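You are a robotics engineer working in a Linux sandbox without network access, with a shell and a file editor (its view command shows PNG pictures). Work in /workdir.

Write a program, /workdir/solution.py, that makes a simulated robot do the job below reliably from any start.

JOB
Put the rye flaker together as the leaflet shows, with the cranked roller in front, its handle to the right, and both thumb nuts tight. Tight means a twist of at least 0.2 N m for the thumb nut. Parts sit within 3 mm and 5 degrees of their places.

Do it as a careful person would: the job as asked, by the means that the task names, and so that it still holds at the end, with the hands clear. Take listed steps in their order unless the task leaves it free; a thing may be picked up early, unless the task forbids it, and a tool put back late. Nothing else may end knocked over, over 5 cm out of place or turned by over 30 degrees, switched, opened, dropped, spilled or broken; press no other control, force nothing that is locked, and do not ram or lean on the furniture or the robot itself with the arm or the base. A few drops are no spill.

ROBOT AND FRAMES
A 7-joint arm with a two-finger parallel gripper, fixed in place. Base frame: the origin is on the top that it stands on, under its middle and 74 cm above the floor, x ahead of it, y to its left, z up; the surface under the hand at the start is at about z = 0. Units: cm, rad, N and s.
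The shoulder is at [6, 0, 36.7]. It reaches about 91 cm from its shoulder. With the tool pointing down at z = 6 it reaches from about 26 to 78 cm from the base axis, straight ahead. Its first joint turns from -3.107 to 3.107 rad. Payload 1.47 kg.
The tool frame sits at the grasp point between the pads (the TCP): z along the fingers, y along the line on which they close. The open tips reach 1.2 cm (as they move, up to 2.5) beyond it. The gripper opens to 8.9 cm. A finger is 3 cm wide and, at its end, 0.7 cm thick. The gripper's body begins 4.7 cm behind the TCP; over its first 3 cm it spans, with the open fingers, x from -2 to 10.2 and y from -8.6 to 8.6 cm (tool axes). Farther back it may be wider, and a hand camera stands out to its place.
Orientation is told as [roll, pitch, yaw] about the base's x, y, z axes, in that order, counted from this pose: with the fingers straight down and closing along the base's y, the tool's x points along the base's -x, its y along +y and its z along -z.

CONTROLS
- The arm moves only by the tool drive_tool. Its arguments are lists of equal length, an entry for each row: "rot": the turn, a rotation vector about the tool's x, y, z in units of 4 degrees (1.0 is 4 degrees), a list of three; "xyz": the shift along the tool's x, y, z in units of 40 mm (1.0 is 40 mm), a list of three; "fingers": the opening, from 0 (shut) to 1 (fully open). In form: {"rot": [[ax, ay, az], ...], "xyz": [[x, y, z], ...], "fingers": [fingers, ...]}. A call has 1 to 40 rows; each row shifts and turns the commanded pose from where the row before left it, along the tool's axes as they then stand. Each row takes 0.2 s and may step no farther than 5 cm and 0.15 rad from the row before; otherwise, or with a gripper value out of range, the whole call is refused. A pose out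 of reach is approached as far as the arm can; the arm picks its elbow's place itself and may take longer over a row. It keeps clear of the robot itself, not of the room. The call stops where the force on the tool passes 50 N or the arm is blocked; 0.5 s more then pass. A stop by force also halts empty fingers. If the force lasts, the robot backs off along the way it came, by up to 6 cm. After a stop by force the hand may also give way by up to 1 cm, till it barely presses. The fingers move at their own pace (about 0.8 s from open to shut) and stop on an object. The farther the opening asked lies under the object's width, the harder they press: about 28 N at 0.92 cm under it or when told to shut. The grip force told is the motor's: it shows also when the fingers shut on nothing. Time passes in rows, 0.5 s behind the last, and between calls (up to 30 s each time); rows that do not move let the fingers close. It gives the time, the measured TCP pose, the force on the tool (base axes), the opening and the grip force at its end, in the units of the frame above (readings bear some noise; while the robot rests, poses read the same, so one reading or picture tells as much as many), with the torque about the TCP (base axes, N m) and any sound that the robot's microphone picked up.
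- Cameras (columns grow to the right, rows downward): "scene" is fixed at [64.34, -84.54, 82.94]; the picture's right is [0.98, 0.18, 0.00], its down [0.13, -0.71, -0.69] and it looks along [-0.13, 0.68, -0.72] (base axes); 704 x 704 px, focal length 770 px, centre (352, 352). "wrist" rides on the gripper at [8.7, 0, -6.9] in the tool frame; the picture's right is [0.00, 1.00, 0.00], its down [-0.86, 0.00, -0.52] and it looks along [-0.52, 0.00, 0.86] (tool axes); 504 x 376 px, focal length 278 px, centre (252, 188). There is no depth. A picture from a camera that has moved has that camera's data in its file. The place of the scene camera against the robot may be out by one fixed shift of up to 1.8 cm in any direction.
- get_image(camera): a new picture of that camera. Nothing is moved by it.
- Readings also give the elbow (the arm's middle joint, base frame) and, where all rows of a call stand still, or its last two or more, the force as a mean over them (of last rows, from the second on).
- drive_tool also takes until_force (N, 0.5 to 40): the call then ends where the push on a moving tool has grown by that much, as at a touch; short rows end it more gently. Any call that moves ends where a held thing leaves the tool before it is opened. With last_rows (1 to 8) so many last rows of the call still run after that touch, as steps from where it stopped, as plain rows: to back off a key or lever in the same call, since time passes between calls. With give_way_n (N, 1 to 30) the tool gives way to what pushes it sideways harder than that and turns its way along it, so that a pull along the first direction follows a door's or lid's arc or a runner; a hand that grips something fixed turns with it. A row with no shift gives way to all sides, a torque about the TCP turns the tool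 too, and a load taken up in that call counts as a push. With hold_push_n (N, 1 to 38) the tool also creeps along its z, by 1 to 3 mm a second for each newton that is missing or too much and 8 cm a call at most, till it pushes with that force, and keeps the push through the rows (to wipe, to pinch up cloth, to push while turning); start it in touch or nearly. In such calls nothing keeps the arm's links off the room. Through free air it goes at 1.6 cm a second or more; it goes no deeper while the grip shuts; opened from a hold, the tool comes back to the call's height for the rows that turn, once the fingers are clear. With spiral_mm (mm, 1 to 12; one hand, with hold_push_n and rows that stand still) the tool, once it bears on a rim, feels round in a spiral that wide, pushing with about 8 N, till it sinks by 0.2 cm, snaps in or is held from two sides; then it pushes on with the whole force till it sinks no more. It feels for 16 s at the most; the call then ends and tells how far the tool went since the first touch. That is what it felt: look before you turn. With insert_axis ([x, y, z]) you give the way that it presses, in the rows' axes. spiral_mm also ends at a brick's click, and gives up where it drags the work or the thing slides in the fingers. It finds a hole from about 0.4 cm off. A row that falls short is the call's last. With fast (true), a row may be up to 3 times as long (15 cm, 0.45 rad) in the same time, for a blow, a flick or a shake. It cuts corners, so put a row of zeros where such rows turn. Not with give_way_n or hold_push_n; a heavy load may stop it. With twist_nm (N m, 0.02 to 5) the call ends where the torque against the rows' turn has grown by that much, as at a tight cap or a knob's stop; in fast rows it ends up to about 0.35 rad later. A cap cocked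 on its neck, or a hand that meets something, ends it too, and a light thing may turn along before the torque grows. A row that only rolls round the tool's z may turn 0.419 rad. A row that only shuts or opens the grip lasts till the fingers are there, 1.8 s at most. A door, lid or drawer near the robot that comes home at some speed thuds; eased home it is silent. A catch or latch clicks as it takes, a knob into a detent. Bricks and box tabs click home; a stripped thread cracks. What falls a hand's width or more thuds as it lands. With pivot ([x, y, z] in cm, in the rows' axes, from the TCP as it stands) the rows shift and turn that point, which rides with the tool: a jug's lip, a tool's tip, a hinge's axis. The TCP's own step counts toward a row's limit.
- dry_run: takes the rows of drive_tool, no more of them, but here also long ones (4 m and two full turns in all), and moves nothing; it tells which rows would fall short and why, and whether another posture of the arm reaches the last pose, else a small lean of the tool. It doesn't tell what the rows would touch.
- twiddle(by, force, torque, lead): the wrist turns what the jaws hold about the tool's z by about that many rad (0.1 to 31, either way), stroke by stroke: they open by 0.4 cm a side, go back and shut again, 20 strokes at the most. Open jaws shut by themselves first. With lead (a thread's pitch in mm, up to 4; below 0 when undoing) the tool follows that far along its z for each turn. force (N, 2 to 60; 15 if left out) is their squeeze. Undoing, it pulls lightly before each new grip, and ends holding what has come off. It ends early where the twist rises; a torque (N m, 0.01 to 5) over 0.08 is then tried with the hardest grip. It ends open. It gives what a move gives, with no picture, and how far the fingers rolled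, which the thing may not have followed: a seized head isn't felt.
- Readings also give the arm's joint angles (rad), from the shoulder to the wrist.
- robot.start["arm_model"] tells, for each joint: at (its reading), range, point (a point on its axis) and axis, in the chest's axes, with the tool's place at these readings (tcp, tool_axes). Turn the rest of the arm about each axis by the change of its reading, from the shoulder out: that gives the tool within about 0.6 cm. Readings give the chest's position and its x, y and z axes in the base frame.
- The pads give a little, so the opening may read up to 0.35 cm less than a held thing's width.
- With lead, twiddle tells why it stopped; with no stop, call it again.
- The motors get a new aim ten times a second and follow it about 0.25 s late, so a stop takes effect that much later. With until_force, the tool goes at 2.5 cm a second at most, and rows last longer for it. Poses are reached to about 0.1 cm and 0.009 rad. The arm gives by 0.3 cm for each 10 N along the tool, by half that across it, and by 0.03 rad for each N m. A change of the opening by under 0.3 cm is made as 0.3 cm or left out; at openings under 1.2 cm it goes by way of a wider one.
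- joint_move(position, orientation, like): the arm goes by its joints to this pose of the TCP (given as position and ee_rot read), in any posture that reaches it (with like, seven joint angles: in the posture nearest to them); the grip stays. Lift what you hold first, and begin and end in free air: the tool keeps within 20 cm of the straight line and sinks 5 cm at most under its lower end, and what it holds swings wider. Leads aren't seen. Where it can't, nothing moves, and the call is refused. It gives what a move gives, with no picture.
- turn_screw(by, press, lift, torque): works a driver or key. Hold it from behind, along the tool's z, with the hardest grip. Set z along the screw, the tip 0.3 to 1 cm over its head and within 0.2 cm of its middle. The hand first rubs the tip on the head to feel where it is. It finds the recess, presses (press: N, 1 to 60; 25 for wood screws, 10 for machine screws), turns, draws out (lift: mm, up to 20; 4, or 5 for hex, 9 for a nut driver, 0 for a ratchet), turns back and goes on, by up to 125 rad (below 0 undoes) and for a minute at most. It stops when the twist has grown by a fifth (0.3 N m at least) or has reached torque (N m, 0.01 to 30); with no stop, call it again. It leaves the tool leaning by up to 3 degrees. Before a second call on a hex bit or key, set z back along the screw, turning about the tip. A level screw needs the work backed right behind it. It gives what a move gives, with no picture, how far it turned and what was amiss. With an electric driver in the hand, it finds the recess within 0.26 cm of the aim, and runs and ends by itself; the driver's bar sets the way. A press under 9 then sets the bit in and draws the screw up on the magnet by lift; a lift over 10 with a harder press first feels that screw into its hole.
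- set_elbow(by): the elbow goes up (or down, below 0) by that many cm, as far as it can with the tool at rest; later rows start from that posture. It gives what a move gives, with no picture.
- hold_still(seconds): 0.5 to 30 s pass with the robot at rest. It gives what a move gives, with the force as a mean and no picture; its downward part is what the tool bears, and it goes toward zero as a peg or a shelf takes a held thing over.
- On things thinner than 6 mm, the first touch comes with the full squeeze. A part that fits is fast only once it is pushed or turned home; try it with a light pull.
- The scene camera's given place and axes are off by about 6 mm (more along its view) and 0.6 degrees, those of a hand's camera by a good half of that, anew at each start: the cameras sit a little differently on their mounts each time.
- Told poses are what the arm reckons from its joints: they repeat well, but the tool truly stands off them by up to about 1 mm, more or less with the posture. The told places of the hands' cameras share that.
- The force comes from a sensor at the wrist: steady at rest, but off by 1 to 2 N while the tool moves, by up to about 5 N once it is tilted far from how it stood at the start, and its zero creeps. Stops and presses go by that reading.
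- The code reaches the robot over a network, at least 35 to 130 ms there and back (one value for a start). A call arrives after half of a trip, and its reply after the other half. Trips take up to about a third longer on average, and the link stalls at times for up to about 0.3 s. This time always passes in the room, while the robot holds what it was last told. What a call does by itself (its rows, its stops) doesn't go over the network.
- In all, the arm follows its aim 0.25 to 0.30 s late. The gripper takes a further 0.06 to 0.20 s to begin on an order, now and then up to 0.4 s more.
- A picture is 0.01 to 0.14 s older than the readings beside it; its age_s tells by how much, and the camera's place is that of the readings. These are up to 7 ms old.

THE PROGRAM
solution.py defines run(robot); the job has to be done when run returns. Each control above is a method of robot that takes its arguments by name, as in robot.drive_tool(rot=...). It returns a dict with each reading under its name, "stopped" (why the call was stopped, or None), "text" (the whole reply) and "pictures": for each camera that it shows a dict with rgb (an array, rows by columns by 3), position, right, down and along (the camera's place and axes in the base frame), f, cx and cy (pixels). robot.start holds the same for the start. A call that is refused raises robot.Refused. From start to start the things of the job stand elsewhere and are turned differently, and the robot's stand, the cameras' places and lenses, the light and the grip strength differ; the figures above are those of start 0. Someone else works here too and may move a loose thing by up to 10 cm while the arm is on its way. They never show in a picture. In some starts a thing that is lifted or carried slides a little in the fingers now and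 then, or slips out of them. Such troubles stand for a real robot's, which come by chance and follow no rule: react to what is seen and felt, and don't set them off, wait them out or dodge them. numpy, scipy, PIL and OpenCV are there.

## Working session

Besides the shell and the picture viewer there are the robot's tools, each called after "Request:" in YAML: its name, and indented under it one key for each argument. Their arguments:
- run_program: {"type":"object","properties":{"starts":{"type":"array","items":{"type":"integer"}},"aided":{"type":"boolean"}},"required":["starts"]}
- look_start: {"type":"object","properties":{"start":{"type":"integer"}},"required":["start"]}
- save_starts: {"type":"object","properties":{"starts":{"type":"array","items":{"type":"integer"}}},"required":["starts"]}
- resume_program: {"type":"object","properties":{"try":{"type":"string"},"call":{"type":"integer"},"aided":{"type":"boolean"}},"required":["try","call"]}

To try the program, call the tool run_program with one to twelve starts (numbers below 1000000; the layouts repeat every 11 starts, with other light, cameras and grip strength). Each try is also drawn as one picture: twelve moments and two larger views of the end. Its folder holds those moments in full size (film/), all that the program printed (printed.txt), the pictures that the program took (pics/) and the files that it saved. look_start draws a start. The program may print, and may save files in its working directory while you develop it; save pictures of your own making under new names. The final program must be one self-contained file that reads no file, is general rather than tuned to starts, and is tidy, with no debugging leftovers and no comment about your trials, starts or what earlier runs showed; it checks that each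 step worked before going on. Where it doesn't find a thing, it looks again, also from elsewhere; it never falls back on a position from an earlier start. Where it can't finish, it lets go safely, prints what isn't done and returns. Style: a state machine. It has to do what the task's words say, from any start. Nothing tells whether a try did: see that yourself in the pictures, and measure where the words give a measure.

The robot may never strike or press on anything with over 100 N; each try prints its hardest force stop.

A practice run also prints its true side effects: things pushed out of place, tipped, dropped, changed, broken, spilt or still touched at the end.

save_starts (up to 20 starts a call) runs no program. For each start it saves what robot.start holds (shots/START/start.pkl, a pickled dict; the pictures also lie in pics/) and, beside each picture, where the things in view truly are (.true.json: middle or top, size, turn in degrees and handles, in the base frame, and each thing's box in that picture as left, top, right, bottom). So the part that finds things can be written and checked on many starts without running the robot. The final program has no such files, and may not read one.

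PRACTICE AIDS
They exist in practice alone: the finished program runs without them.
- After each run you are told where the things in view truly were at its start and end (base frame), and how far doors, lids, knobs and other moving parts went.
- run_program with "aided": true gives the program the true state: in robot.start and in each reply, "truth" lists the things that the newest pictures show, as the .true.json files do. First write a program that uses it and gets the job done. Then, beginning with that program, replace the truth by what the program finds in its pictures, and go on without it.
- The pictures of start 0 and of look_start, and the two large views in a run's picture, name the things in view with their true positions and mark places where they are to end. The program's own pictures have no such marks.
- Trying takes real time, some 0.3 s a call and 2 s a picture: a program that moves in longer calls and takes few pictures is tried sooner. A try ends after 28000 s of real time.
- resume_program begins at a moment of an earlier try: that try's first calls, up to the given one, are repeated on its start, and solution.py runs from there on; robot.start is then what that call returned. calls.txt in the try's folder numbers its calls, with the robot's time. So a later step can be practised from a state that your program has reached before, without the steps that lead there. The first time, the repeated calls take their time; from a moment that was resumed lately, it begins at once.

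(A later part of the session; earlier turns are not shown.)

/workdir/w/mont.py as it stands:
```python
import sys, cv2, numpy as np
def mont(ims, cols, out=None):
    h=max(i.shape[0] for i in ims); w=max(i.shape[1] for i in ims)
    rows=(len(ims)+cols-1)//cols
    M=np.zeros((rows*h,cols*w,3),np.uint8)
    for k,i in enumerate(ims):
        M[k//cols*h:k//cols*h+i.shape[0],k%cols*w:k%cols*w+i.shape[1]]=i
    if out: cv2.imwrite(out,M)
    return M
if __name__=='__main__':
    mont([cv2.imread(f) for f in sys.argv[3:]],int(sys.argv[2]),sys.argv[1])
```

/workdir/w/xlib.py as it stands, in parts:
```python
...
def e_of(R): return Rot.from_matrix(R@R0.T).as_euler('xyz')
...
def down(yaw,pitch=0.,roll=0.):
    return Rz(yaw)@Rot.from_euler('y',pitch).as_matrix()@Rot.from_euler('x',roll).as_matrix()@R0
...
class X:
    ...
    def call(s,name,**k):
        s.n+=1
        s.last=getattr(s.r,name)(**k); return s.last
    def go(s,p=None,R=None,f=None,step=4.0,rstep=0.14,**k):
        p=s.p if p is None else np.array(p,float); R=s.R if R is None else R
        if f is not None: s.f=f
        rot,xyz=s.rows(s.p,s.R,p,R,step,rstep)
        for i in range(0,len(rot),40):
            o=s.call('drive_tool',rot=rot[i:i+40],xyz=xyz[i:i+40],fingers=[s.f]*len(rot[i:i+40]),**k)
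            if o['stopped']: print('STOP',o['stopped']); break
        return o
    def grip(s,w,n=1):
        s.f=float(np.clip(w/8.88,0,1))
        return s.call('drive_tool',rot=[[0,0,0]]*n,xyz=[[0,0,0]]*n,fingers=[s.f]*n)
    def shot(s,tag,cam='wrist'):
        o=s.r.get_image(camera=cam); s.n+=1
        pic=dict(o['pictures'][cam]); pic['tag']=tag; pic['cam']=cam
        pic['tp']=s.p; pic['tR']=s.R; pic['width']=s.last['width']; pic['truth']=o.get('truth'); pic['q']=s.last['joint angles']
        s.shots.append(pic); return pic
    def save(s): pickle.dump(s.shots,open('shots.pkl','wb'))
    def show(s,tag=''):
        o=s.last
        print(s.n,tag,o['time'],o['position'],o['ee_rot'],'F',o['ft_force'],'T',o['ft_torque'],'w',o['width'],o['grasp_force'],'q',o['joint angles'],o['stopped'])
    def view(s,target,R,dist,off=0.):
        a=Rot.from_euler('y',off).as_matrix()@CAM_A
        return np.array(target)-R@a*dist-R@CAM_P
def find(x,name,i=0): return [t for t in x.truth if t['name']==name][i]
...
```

```bash
cd /workdir; cut -c1-200 runs/004_start9/printed.txt | sed -E 's/F \[.*\] T \[[^]]*\] w [0-9.]+ [0-9.]+//' | head -64
```

```text
3 flaker frame[ 37.9 -22.   21.3] 5.8 [37.9, -22.02, 21.41] [-0.002, 0.0, -0.892]  q [-2.14, -0.941, 1.417, 2.416, 1.025, 1.203, 2.674] None
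5 flaker frame[ 38.  -21.7  21.3] 9.7 [38.05, -21.72, 21.28] [0.005, -0.004, -0.101]  q [-2.1, -0.782, 1.426, 2.433, 0.918, 1.08, 1.962] None
7 flaker frame[ 37.9 -21.4  21.3] 13.6 [38.0, -21.43, 21.36] [0.0, 0.002, 0.683]  q [-2.032, -0.616, 1.407, 2.459, 0.766, 0.958, 1.292] None
9 flaker frame[ 37.6 -21.3  21.3] 17.6 [37.59, -21.3, 21.35] [0.0, 0.002, 1.468]  q [-1.932, -0.454, 1.332, 2.494, 0.599, 0.857, 0.628] None
11 flaker frame[ 37.3 -21.4  21.3] 21.5 [37.37, -21.34, 21.38] [0.0, 0.002, 2.246]  q [-1.789, -0.312, 1.196, 2.517, 0.415, 0.787, -0.017] None
13 flaker frame[ 37.2 -21.7  21.3] 25.4 [37.11, -21.62, 21.29] [0.0, -0.002, 3.035]  q [-1.658, -0.234, 1.056, 2.524, 0.297, 0.757, -0.726] None
15 flaker frame[ 37.3 -22.   21.3] 29.3 [37.29, -21.99, 21.39] [-0.002, 0.005, -2.459]  q [-1.501, -0.173, 0.89, 2.517, 0.204, 0.744, -1.452] None
17 flaker frame[ 37.6 -22.1  21.3] 33.2 [37.49, -22.14, 21.34] [0.004, -0.002, -1.674]  q [-1.417, -0.148, 0.806, 2.513, 0.161, 0.735, -2.201] None
23 flaker frame[ 32.2 -26.1  24.4] 45.3 [32.1, -26.13, 24.4] [-0.004, -0.354, 0.684]  q [-2.19, -0.483, 1.152, 2.475, 0.88, 1.159, 0.867] None
25 flaker frame[ 42.  -27.1  24.4] 50.4 [41.97, -27.08, 24.33] [0.0, -0.354, 2.253]  q [-2.871, -0.592, 2.004, 1.847, 0.532, 1.452, -0.183] None
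27 flaker frame[ 43.  -17.3  24.4] 55.5 [43.04, -17.28, 24.31] [-0.002, -0.351, -2.463]  q [-2.297, -0.134, 1.981, 2.227, -0.194, 1.063, -0.894] None
29 flaker frame[ 33.2 -16.3  24.4] 60.8 [33.24, -16.26, 24.43] [-0.002, -0.354, -0.89]  q [-2.688, 1.033, 2.192, 2.873, -1.21, 1.07, -1.876] None
31 flaker frame[ 40.4 -25.2  17.5] 64.8 [40.47, -25.28, 17.41] [0.002, 0.354, -0.888]  q [-1.792, 0.948, 1.337, 1.988, -0.766, 1.384, -2.334] None
37 flaker frame[ 41.1 -18.9  17.5] 78.5 [41.13, -18.85, 17.53] [0.002, 0.353, 0.682]  q [-1.26, 0.253, 0.925, 2.309, -0.613, 0.979, 2.553] None
39 flaker frame[ 34.8 -18.2  17.5] 83.6 [34.73, -18.2, 17.44] [0.003, 0.354, 2.259]  q [-0.895, -0.271, 0.351, 2.965, -0.29, 0.101, 0.628] None
41 flaker frame[ 34.1 -24.5  17.5] 88.8 [34.12, -24.58, 17.47] [0.0, 0.354, -2.458]  q [0.616, -0.372, -1.532, 2.608, -0.033, 0.559, -1.569] None
48 bronze bearing[54.4 23.5  7.9] 101.1 [54.48, 23.35, 7.82] [0.0, -0.002, 0.229]  q [0.625, 0.635, -0.178, 1.953, 0.197, 0.567, -3.054] None
55 bronze bearing[53.1 25.3  7.9] 115.5 [53.13, 25.17, 7.88] [-0.002, -0.002, 1.014]  q [1.381, 1.0, -1.004, 1.888, 1.091, 0.929, 1.951] None
57 bronze bearing[50.9 25.6  7.9] 119.5 [51.0, 25.69, 7.87] [0.006, -0.003, 1.798]  q [1.375, 0.894, -0.922, 1.962, 0.998, 0.838, 1.222] None
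59 bronze bearing[48.8 22.1  7.9] 126.1 [48.76, 22.13, 7.84] [0.0, 0.0, -2.913]  q [1.211, 0.663, -0.712, 2.142, 0.775, 0.613, -0.288] None
61 bronze bearing[52.3 20.   7.9] 131.2 [52.3, 19.94, 7.88] [-0.004, -0.002, -1.344]  q [0.845, 0.604, -0.428, 2.077, 0.459, 0.557, -1.71] None
67 bronze bearing[49.  22.2 10.4] 144.9 [49.04, 22.15, 10.35] [0.004, -0.497, 0.23]  q [1.787, 0.942, -1.094, 2.337, 1.925, 0.463, 2.131] None
69 bronze bearing[52.6 18.7 11.6] 150.0 [52.54, 18.62, 11.62] [-0.004, -0.494, 1.798]  q [1.213, 0.993, -1.194, 2.021, 1.484, 1.407, 0.649] None
71 bronze bearing[50.5 27.5  5.5] 154.2 [50.5, 27.55, 5.53] [0.002, 0.35, 1.798]  q [1.669, 1.435, -1.253, 1.768, 1.126, 1.159, 1.415] None
78 enamel catcher[36.8 17.   9.7] 165.8 [36.85, 17.05, 9.67] [0.003, -0.001, -2.321]  q [1.77, 0.469, -1.114, 2.599, 0.944, 0.52, -0.993] None
80 enamel catcher[38.3 16.4  9.7] 169.9 [38.26, 16.34, 9.65] [0.0, 0.004, -1.539]  q [1.562, 0.38, -0.969, 2.588, 0.792, 0.45, -1.712] None
82 enamel catcher[39.7 17.1  9.7] 173.8 [39.76, 17.06, 9.72] [0.0, 0.002, -0.753]  q [1.391, 0.354, -0.824, 2.545, 0.654, 0.435, -2.4] None
88 enamel catcher[39.6 20.   9.7] 186.7 [39.59, 19.98, 9.68] [0.002, -0.002, 0.82]  q [1.915, 0.955, -1.3, 2.423, 1.304, 0.955, 1.984] None
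90 enamel catcher[36.7 19.9  9.7] 191.8 [36.7, 19.9, 9.63] [0.0, 0.004, 2.395]  q [1.96, 0.742, -1.246, 2.522, 1.192, 0.756, 0.492] None
92 enamel catcher[41.1 21.6 11.6] 196.9 [41.08, 21.62, 11.47] [-0.005, -0.504, -2.323]  q [1.44, 0.817, -0.941, 1.939, 0.513, 1.26, -0.613] None
94 enamel catcher[33.3 23.  13.4] 202.0 [33.33, 23.04, 13.41] [0.005, -0.503, -0.75]  q [2.278, 0.417, -1.293, 2.639, -0.209, 0.476, -1.21] None
96 enamel catcher[41.6 15.4  8.5] 206.2 [41.58, 15.35, 8.5] [-0.004, 0.351, -0.756]  q [0.768, 0.415, -0.466, 2.342, 0.747, 0.759, -2.704] None
100 green panel[49.2  4.4 12.5] 212.0 [49.11, 4.51, 12.46] [0.0, 0.002, -0.382]  q [0.714, 0.321, -0.581, 2.372, 0.353, 0.527, -2.913] None
107 green panel[49.2  5.4 12.5] 226.3 [49.16, 5.38, 12.54] [0.002, 0.001, 0.403]  q [1.421, 0.955, -1.333, 2.276, 1.192, 1.026, 2.066] None
109 green panel[48.5  6.1 12.5] 230.2 [48.51, 6.14, 12.49] [0.004, 0.0, 1.185]  q [1.426, 0.855, -1.292, 2.304, 1.122, 0.937, 1.335] None
111 green panel[46.8  5.4 12.5] 235.4 [46.84, 5.34, 12.51] [-0.002, 0.002, 2.757]  q [1.36, 0.588, -1.176, 2.4, 0.904, 0.709, -0.129] None
113 green panel[47.5  3.7 12.5] 240.5 [47.5, 3.73, 12.5] [0.002, -0.002, -1.951]  q [1.054, 0.382, -0.915, 2.417, 0.585, 0.56, -1.524] None
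118 green panel[45.5 -1.3 14.4] 250.9 [45.57, -1.17, 14.38] [0.004, -0.496, 1.188]  q [1.093, 0.538, -1.337, 2.484, 1.344, 1.049, 0.714] None
120 green panel[41.8  7.4 14.4] 256.0 [41.85, 7.37, 14.36] [0.003, -0.499, -0.389]  q [1.52, 0.353, -0.843, 2.594, 1.981, -0.202, 2.258] None
122 green panel[52.3  3.2  9.5] 260.3 [52.26, 3.13, 9.58] [-0.002, 0.347, -0.382]  q [-0.25, 1.213, 0.574, 1.058, 2.738, -1.307, 0.627] None
129 top plate[ 55.1 -41.5   8.7] 271.2 [54.21, -29.48, 24.23] [-0.007, 0.007, 1.593]  q [-0.695, 1.274, 1.026, 0.442, 2.178, -1.614, -1.915] None
135 top plate[ 54.4 -43.    8.7] 278.1 [53.94, -30.57, 23.86] [-0.018, 0.018, 1.887]  q [-0.792, 1.304, 1.297, 0.565, 1.939, -1.63, -2.136] None
141 top plate[ 54.9 -44.5   8.7] 284.9 [53.5, -32.09, 22.97] [-0.021, 0.024, 1.887]  q [-0.78, 1.337, 1.319, 0.483, 1.892, -1.632, -2.199] None
146 top plate[ 57.9 -44.7   8.7] 290.6 [53.54, -32.56, 22.88] [-0.031, 0.033, 1.721]  q [-0.815, 1.342, 1.374, 0.541, 1.84, -1.625, -2.007] None
148 top plate[ 58.1 -41.7   8.7] 293.6 [53.59, -32.78, 22.49] [-0.035, 0.035, 1.691]  q [-0.817, 1.367, 1.447, 0.534, 1.763, -1.639, -1.976] None
153 top plate[ 53.7 -39.9  10.6] 302.6 [53.66, -39.93, 10.57] [0.002, -0.503, -0.838]  q [-1.196, 1.119, 0.986, 1.571, 1.541, -0.815, 1.271] None
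155 top plate[ 53.3 -45.9  10.6] 307.1 [53.34, -43.53, 10.47] [0.003, -0.501, 0.141]  q [-1.086, 1.611, 1.593, 0.429, 1.915, -1.206, -0.874] None
157 top plate[ 59.6 -46.5   7.5] 310.0 [53.39, -43.55, 10.51] [0.004, -0.496, 0.136]  q [-1.091, 1.607, 1.585, 0.447, 1.911, -1.203, -0.855] None
161 thumb nut[ 63.1 -36.4   6.4] 315.9 [55.29, -41.81, 17.03] [0.061, -0.401, -0.152]  q [-1.012, 1.508, 1.681, 0.487, 1.71, -1.328, -0.4] None
163 thumb nut[ 64.6 -34.6   6.4] 318.8 [55.38, -41.64, 16.82] [0.058, -0.393, -0.15]  q [-1.007, 1.508, 1.674, 0.492, 1.707, -1.328, -0.391] None
165 thumb nut[ 58.4 -32.5  10. ] 322.4 [58.5, -32.43, 10.06] [0.003, -0.496, -0.341]  q [-1.3, 1.655, 1.602, 1.539, 1.206, -1.185, 0.628] None
167 thumb nut[ 66.3 -35.2   4.5] 326.1 [60.51, -33.1, 8.36] [-0.002, -0.258, -0.335]  q [-0.796, 1.62, 1.6, 0.564, 1.491, -1.29, 0.108] None
172 grip 329.8 [60.06, -33.12, 10.06] [-0.007, -0.239, -0.298]  q [-0.733, 1.587, 1.578, 0.424, 1.553, -1.321, -0.007] None
176 grip 332.3 [59.93, -33.05, 10.05] [-0.005, -0.234, -0.298]  q [-0.733, 1.587, 1.578, 0.424, 1.555, -1.326, -0.01] None
180 grip 334.9 [59.88, -32.96, 9.92] [-0.005, -0.232, -0.29]  q [-0.716, 1.588, 1.581, 0.387, 1.559, -1.326, -0.038] None
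184 grip 337.8 [59.78, -32.89, 9.92] [-0.005, -0.231, -0.281]  q [-0.684, 1.588, 1.587, 0.321, 1.564, -1.328, -0.082] None
188 grip 340.8 [59.71, -32.85, 9.94] [-0.012, -0.223, -0.271]  q [-0.698, 1.588, 1.581, 0.358, 1.559, -1.333, -0.068] None
192 grip 343.3 [59.65, -32.76, 9.9] [-0.005, -0.22, -0.255]  q [-0.726, 1.59, 1.581, 0.408, 1.562, -1.339, -0.063] None
196 grip 346.6 [59.37, -32.56, 9.86] [-0.039, -0.209, -0.003]  q [-0.75, 1.59, 1.583, 0.442, 1.578, -1.346, -0.304] None
200 grip 349.1 [59.19, -32.48, 9.88] [-0.042, -0.206, 0.062]  q [-0.724, 1.592, 1.592, 0.379, 1.587, -1.353, -0.407] None
204 grip 352.1 [59.01, -32.37, 9.84] [-0.052, -0.199, 0.131]  q [-0.803, 1.592, 1.578, 0.545, 1.581, -1.354, -0.387] None
```

View /workdir/runs/004_start9/film.png

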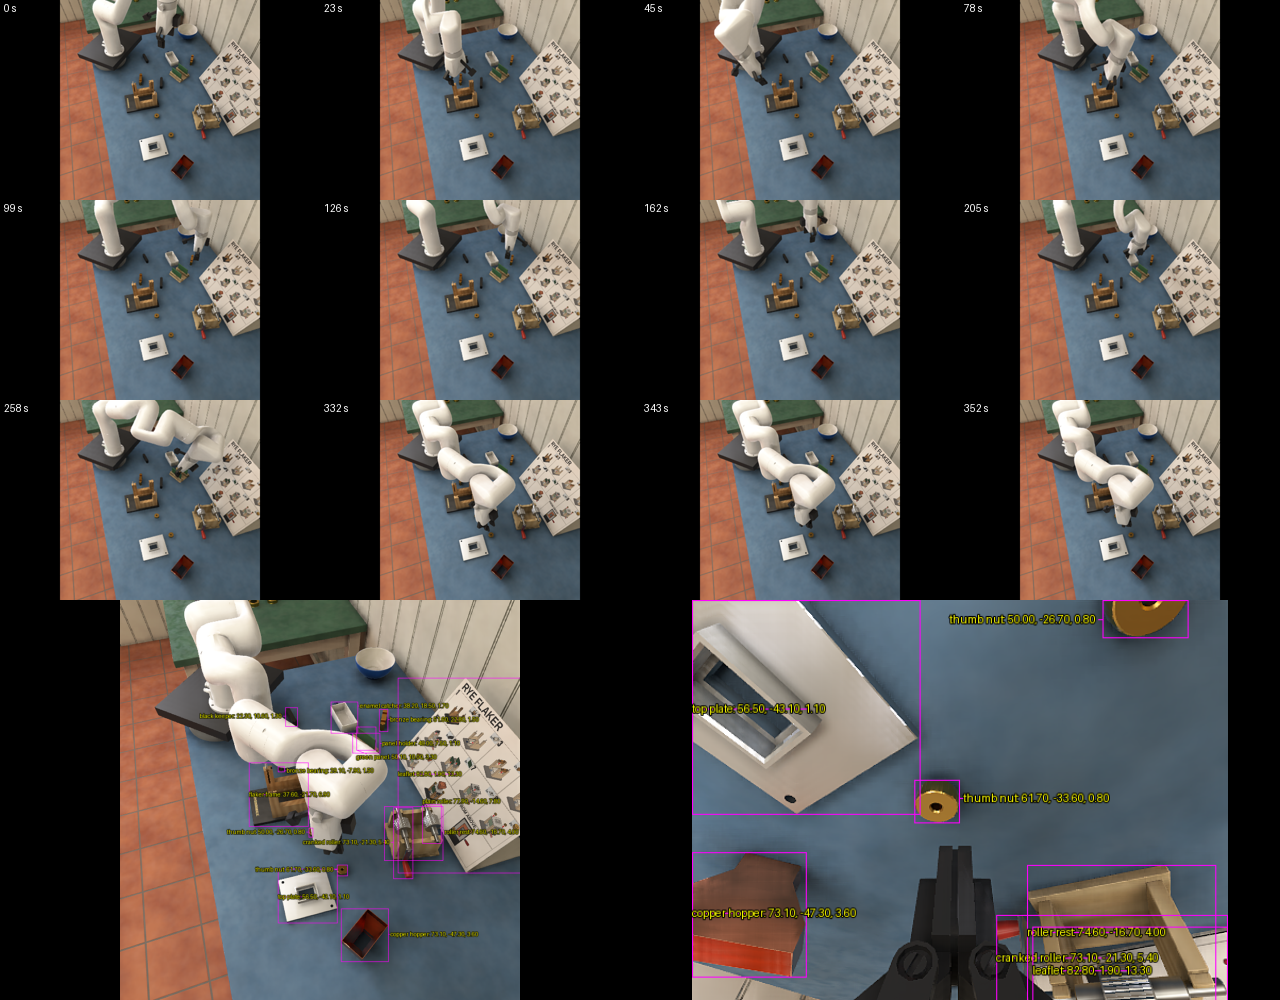

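```bash
cd /workdir; cat > w/vw.py <<'E'
import pickle,cv2,sys,numpy as np
sys.path.insert(0,'/workdir/w')
from mont import mont
def load(run): 
    import glob
    return pickle.load(open(glob.glob('/workdir/runs/%s*/shots.pkl'%run)[0],'rb'))
def bgr(s): return np.ascontiguousarray(s['rgb'][:,:,::-1])
def proj(s,P):
    d=np.asarray(P,float)-s['position']; z=d@s['along']
    return np.stack([s['cx']+s['f']*(d@s['right'])/z,s['cy']+s['f']*(d@s['down'])/z],-1)
def crop(s,c,half,k,gain=1.0):
    u,v=proj(s,c); u=int(u-half); v=int(v-half)
    M=np.array([[k,0,-k*u+(k-1)/2],[0,k,-k*v+(k-1)/2]],float)
    im=cv2.warpAffine(bgr(s),M,(int(2*half*k),int(2*half*k)),flags=cv2.INTER_CUBIC)
    if gain!=1: im=(255*(im/255.)**(1/gain)).astype(np.uint8)
    cv2.putText(im,s['tag'],(3,14),0,0.5,(0,255,255))
    return im
E
python3 -c "
import sys; sys.path.insert(0,'w')
from vw import *
S=load('004')
F=[s for s in S if s['tag'].startswith('frame')]
mont([crop(F[i],[37.6,-21.7,7],135,2.6,1.3) for i in (0,2,8,11)],2,'w/a.png')
mont([crop(F[i],[37.6,-21.7,9],160,2.2,1.3) for i in (12,13,14,15)],2,'w/b.png')
"
```

```text
(no output)
```

View /workdir/w/a.png

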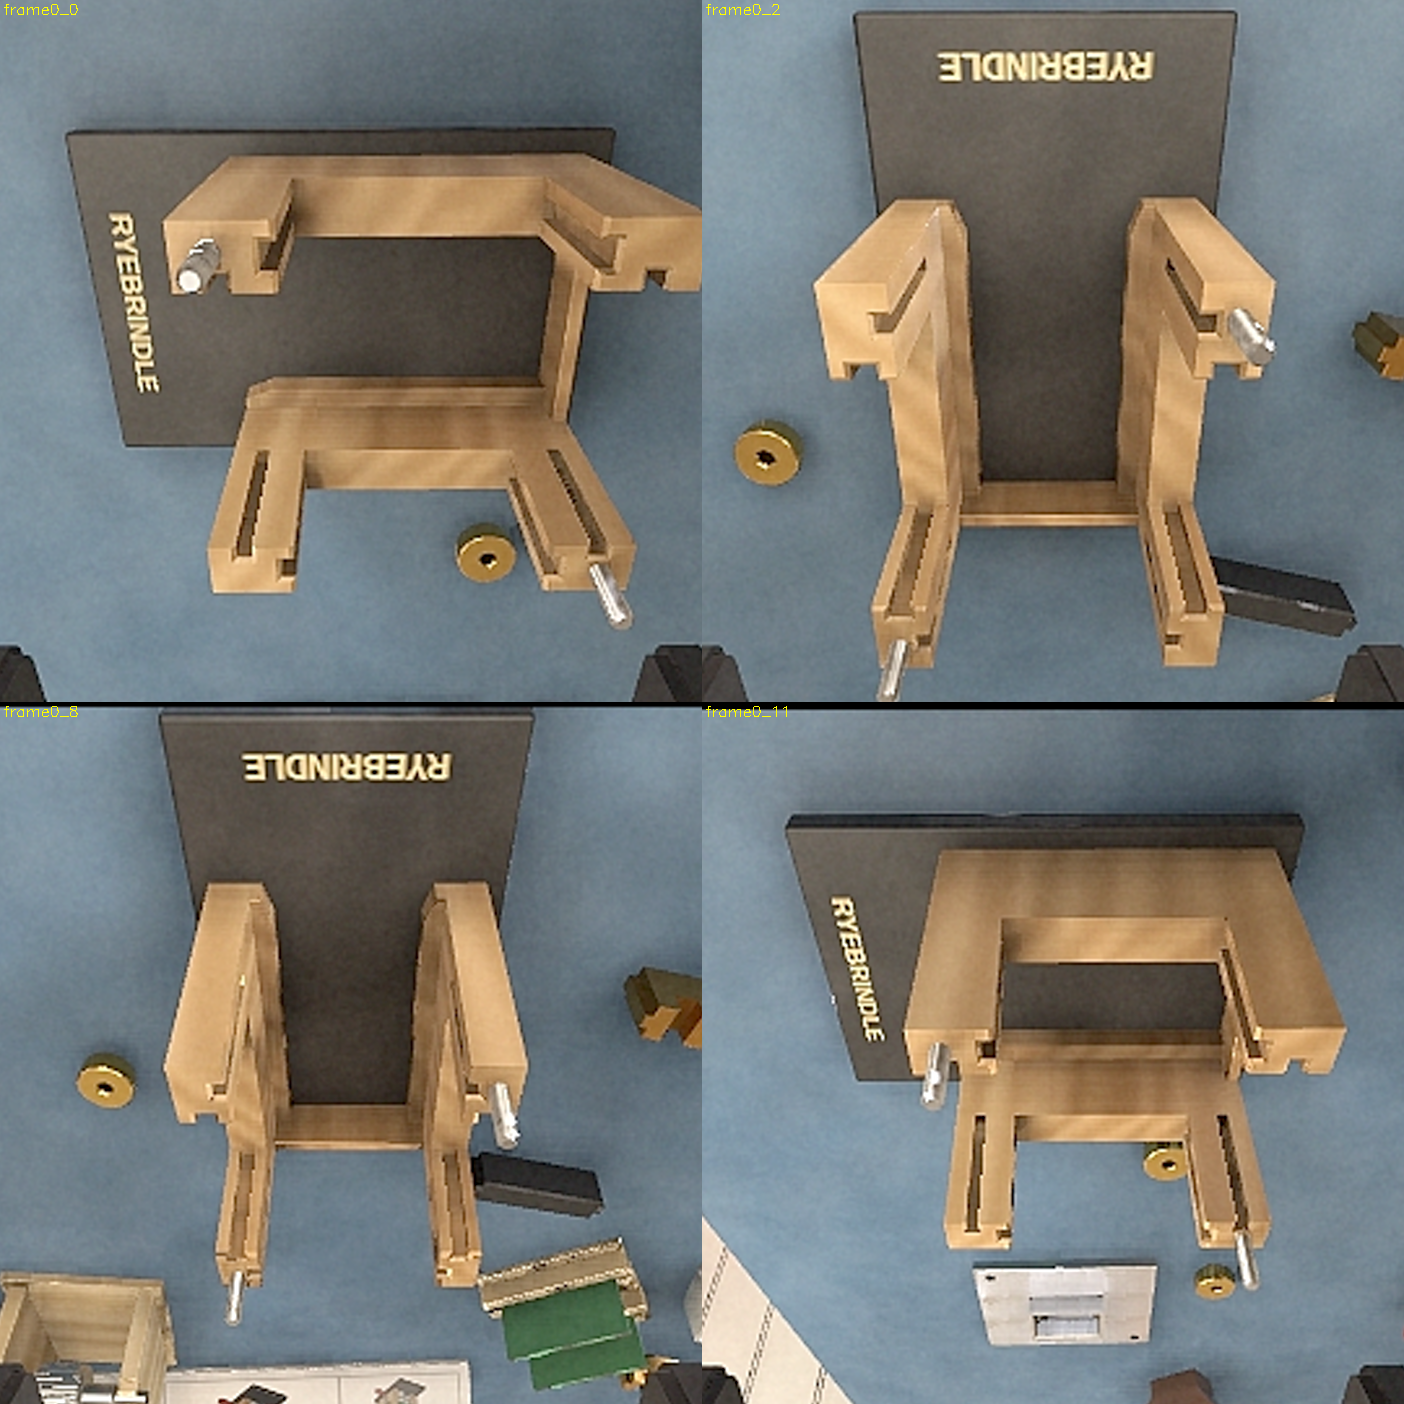

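View /workdir/w/b.png

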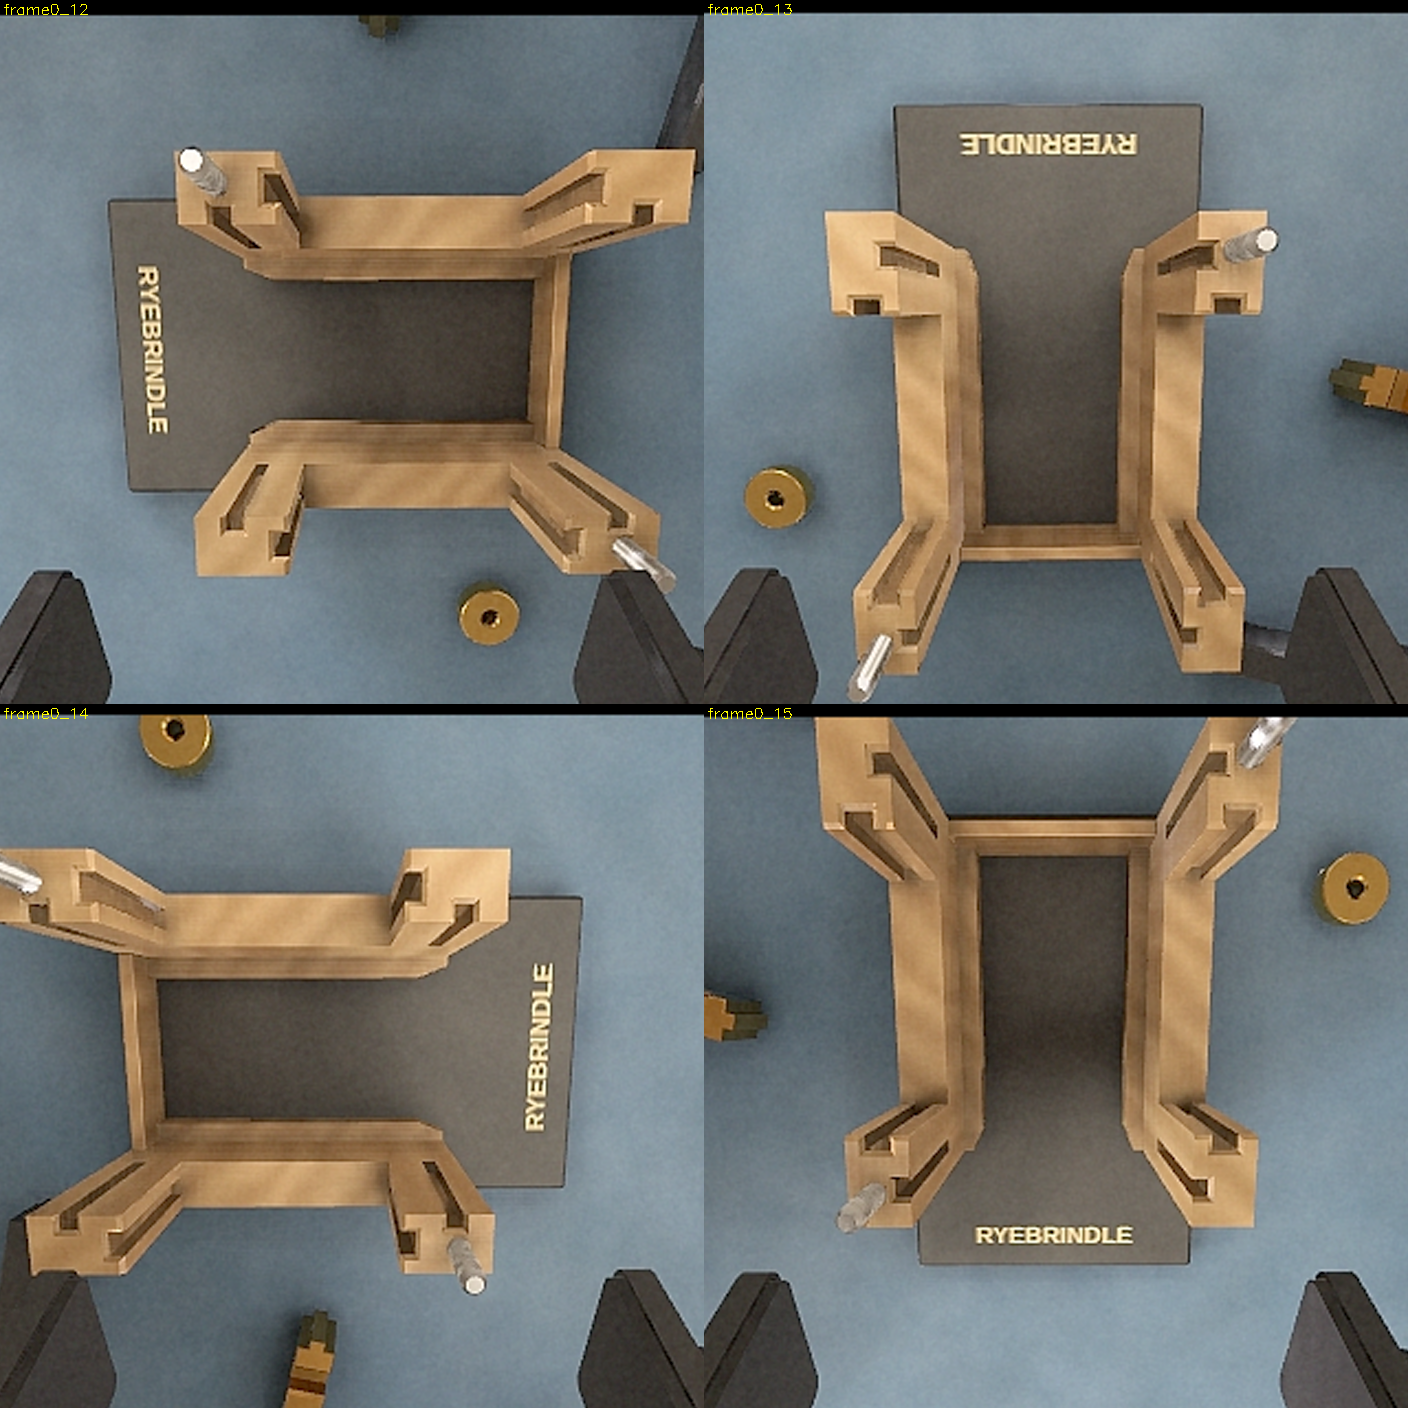

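```bash
cd /workdir; python3 -c "
import sys; sys.path.insert(0,'w')
from vw import *
S=load('004')
G=lambda n:[s for s in S if s['tag'].startswith(n)]
F=G('bearing'); C=G('catcher'); P=G('panel')
mont([crop(F[i],[51.6,22.8,1.5],90,2.6,1.3) for i in (0,1,5)]+[crop(C[i],[38.2,18.5,1.7],130,1.8,1.) for i in (0,5,7)]+[crop(P[i],[49,7.5,3],110,2.13,1.2) for i in (0,5,7)],3,'w/a.png')
"
```

```text
(no output)
```

View /workdir/w/a.png

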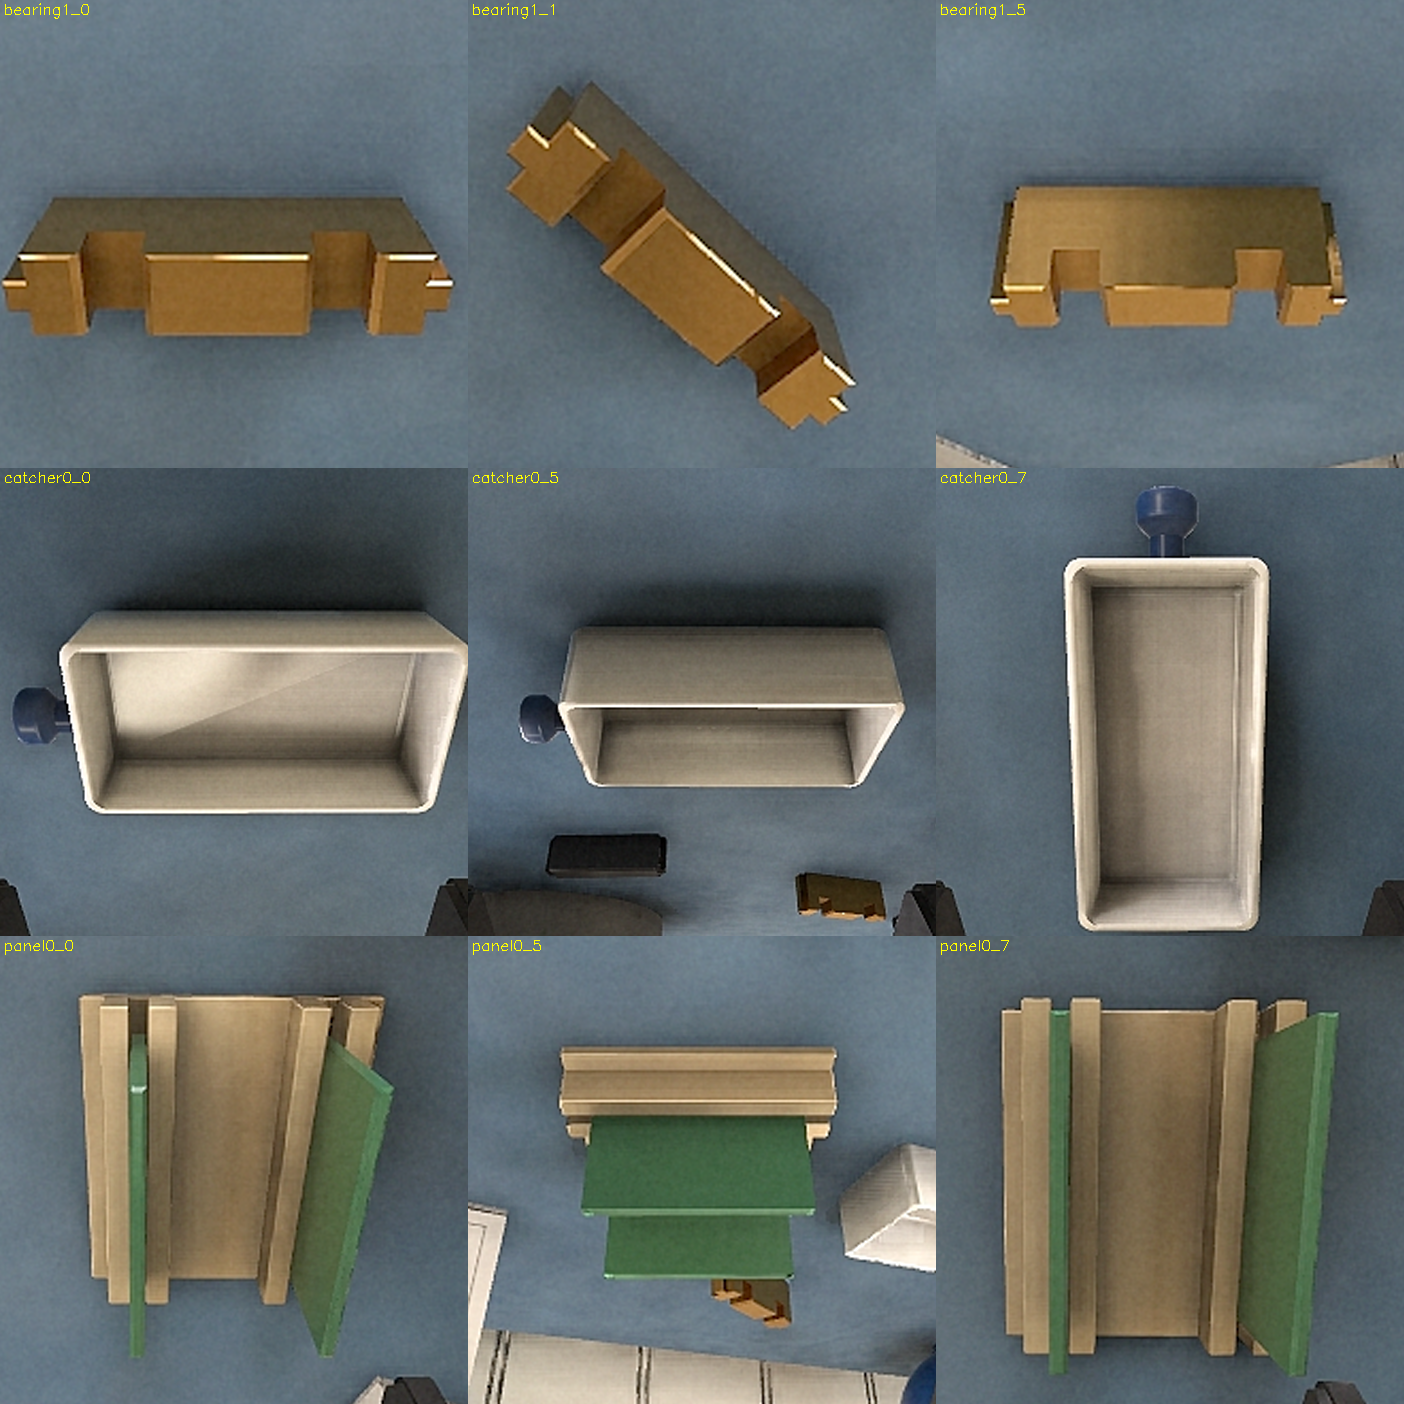

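```bash
cd /workdir; cat >> w/xlib.py <<'E'
def rod(a,t):
    K=np.array([[0,-a[2],a[1]],[a[2],0,-a[0]],[-a[1],a[0],0]])
    return np.eye(3)+np.sin(t)*K+(1-np.cos(t))*K@K
class Kin:
    def __init__(s,st):
        m=st['arm_model']; c=np.array(st['chest position'])
        s.at=np.array(m['at']); s.pt=np.array(m['point'])+c; s.ax=np.array(m['axis']); s.ax/=np.linalg.norm(s.ax,axis=1)[:,None]
        s.tcp=np.array(m['tcp'])+c; s.R=Rot.from_matrix(np.array(m['tool_axes']).T).as_matrix(); s.rng=np.array(m['range'])
    def fk(s,q,full=False):
        R=np.eye(3); t=np.zeros(3); P=[];A=[]
        for i in range(7):
            P.append(R@s.pt[i]+t); A.append(R@s.ax[i])
            r=rod(s.ax[i],q[i]-s.at[i]); t=t+R@(s.pt[i]-r@s.pt[i]); R=R@r
        p=R@s.tcp+t
        if full: return p,R@s.R,np.array(P),np.array(A)
        return p,R@s.R
    def ik(s,p,R,q0=None):
        az=np.arctan2(p[1],p[0]-6)
        yaw=e_of(R)[2]
        q=np.array([az,0.3,0,2.0,0,0.8,(az-yaw+2*np.pi)%(2*np.pi)-np.pi]) if q0 is None else np.array(q0,float)
        for it in range(100):
            pp,RR,P,A=s.fk(q,True)
            e=np.r_[p-pp,25*Rot.from_matrix(R@RR.T).as_rotvec()]
            if np.linalg.norm(e)<0.005: return q
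            J=np.c_[np.cross(A,pp-P),25*A].T; J[:,2]=0
            d=J.T@np.linalg.solve(J@J.T+0.5*np.eye(6),e); q=q+d*min(1,0.3/np.abs(d).max())
            q[6]=(q[6]+np.pi)%(2*np.pi)-np.pi
            q=np.clip(q,s.rng[:,0],s.rng[:,1]) if it>10 else q
        return None
def jump(x,p,R):
    q=x.kin.ik(np.array(p,float),R)
    if q is None: print('no ik',p); return False
    try: x.call('joint_move',position=[float(v) for v in p],orientation=[float(v) for v in e_of(R)],like=[float(v) for v in q])
    except x.r.Refused as e: print('refused',p,q,e); return False
    return True
E
python3 -c "
import sys; sys.path.insert(0,'w')
from xlib import *
import pickle
np.set_printoptions(precision=3,suppress=True)
for s in (0,9,13):
  k=Kin(pickle.load(open(f'shots/{s}/start.pkl','rb')))
  p,R,P,A=k.fk(np.zeros(7),True); print(p,R.ravel(),'\n',P.ravel(),'\n',A.ravel())
for r in (10,12,14,16,18,20,25,30,50,70,72): print(r,k.ik(np.array([6+r,0,2.]),down(0.5)),k.ik(np.array([6+r,0,30.]),down(0.5)))
import json
for s in range(11):
    t=json.load(open(f'shots/{s}/pics/000_scene.true.json'))['things']
    print(s,[(x['name'].split()[0 if 'roller' in x['name'] else -1],round(np.hypot(x['centre'][0]-6,x['centre'][1]).item())) for x in t if not 24<np.hypot(x['centre'][0]-6,x['centre'][1])<70])
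"

```

```text
[ -4.089   0.006 124.933] [-1. -0.  0.  0. -1. -0.  0. -0.  1.] 
 [  5.99    0.     36.7     5.99    0.     36.7     5.994  -0.003  66.003
  11.24    0.004  66.007   3.503  -0.003 100.259   3.503  -0.003 100.259
  -4.097   0.003 109.953] 
 [ 0.  0.  1. -0.  1.  0.  0. -0.  1. -0.  1.  0.  0. -0.  1.  0.  1.  0.
  0. -0.  1.]
[ -4.077  -0.005 124.923] [-1. -0.  0.  0. -1.  0.  0.  0.  1.] 
 [  6.01    0.     36.68    6.01    0.     36.68    6.016  -0.005  65.986
  11.266  -0.003  65.984   3.515  -0.002 100.243   3.515  -0.002 100.243
  -4.077  -0.002 109.943] 
 [ 0.  0.  1. -0.  1.  0.  0.  0.  1. -0.  1. -0.  0.  0.  1. -0.  1. -0.
  0.  0.  1.]
[ -4.085   0.015 124.93 ] [-1.  0.  0. -0. -1. -0.  0. -0.  1.] 
 [  6.01    0.01   36.7     6.01    0.01   36.7     6.006   0.013  66.004
  11.262   0.012  66.003   3.517   0.013 100.252   3.517   0.013 100.252
  -4.083   0.015 109.95 ] 
 [ 0.  0.  1.  0.  1.  0.  0. -0.  1. -0.  1.  0.  0. -0.  1. -0.  1.  0.
  0. -0.  1.]
10 [-0.002  0.756  0.     3.268  0.    -0.883  2.639] [-0.002 -1.632  0.     2.999 -0.     1.775  2.639]
12 [-0.002  0.625  0.     3.245  0.    -0.728  2.639] [-0.002 -1.512  0.     2.986 -0.     1.668  2.64 ]
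14 [-0.001  0.531  0.     3.211  0.    -0.601  2.64 ] [-0.002 -1.391  0.     2.967 -0.     1.566  2.64 ]
16 [-0.001  0.469  0.     3.17   0.    -0.497  2.64 ] [-0.002 -1.272  0.     2.941 -0.     1.472  2.64 ]
18 [-0.001  0.428  0.     3.123  0.    -0.41   2.64 ] [-0.001 -1.156  0.     2.91  -0.     1.387  2.64 ]
20 [-0.001  0.405  0.     3.073  0.    -0.336  2.64 ] [-0.001 -1.044  0.     2.874 -0.     1.312  2.64 ]
25 [-0.001  0.393  0.     2.934  0.001 -0.185  2.64 ] [-0.001 -0.791  0.     2.766 -0.     1.166  2.641]
30 [-0.001  0.419  0.     2.783  0.001 -0.06   2.64 ] [-0.001 -0.571  0.     2.638 -0.     1.074  2.641]
50 [-0.     0.696  0.     2.077 -0.001  0.369  2.641] [-0.     0.125  0.     1.97  -0.     1.046  2.641]
70 [-0.     1.304  0.     0.859 -0.     0.978  2.641] None
72 None None
0 [('catcher', 16), ('hopper', 83)]
1 [('catcher', 79), ('plate', 19)]
2 [('plate', 18)]
3 [('catcher', 77), ('keeper', 78), ('plate', 18), ('hopper', 22)]
4 [('catcher', 79), ('keeper', 78), ('plate', 22), ('hopper', 23)]
5 [('catcher', 79), ('bearing', 74)]
6 [('catcher', 74), ('bearing', 71), ('plate', 21)]
7 [('catcher', 76), ('panel', 74), ('keeper', 71), ('panel', 77), ('leaflet', 74)]
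8 [('catcher', 83), ('panel', 70), ('plate', 20)]
9 [('keeper', 19), ('cranked', 70), ('plain', 73), ('hopper', 82)]
10 [('catcher', 78), ('cranked', 15), ('plain', 23), ('nut', 23)]
```

```bash
cd /workdir; cat > w/e3.py <<'E'
def run(robot):
    x=X(robot); x.kin=Kin(robot.start)
    def views(name,i,zt,specs,zs,c=None):
        t=find(x,name,i); c=np.array(t['centre']) if c is None else c; yw=np.radians(t['yaw'])
        for k,(dy,pitch,dist) in enumerate(specs):
            yaw=yw+np.radians(dy); R=down(yaw,pitch)
            p=x.view([c[0],c[1],zt],R,dist,0.12)
            if x.kin.ik(p,R) is None: print('skip',name,k); continue
            x.go([x.p[0],x.p[1],max(x.p[2],zs)])
            if not jump(x,[p[0],p[1],max(p[2],zs)],R): continue
            x.go(p,R); x.go(None,None)
            x.show(name+str(np.round(p,1))); x.shot('%s%d_%d'%(name.split()[0 if 'roller' in name else -1],i,k))
        x.save()
    if robot.start['position'][0]<30:
        views('top plate',0,1,[(d,0,16) for d in (0,90,180,270)]+[(0,-0.5,19),(90,-0.5,19),(90,0.35,16)],25)
        views('copper hopper',0,4,[(d,0,19) for d in (0,90,180,270)]+[(0,-0.6,22),(270,-0.6,22),(0,0.35,18)],25)
        views('cranked roller',0,7,[(d,0,19) for d in (0,90,180,270)]+[(0,-0.6,24),(90,-0.6,22),(90,0.35,18)],25,np.array([25.5,-40]))
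        views('thumb nut',0,1,[(d,0,13.5) for d in (180,90)]+[(180,-0.5,17),(180,0.35,13)],28)
        views('black keeper',1,1,[(d,0,16) for d in (90,180)]+[(90,-0.5,18),(180,-0.5,17)],28)
        x.go([x.p[0],x.p[1],30]); jump(x,[55,0,15],down(0))
        for w in (8.88,7,5.6,3.5,1.6,0.4,0):
            x.grip(w); x.go([55,0,3.5]); o=x.go([55,0,0.5],step=0.15,until_force=3); x.show('touch'); x.go([55,0,5]); x.shot('fingers%.1f'%w)
    else:
        sc=robot.start['pictures']['scene']
        p=sc['position']+sc['along']*50+sc['down']*12
        print(p)
        a=sc['along']; az=np.arctan2(a[1],a[0]); el=np.arcsin(-a[2])
        x.go([x.p[0],x.p[1],40])
        for nm,R in (('a',down(az,el)),('b',down(az+np.pi/2,0,el)),('c',down(az+np.pi,-el))):
            if not jump(x,p,R): continue
            for w in (8.88,5.6,1.6):
                x.grip(w); x.show('grip'); x.shot('grip%s%.1f'%(nm,w),'scene')
    x.save()
E
cat w/xlib.py w/e3.py > solution.py
```

```text
(no output)
```

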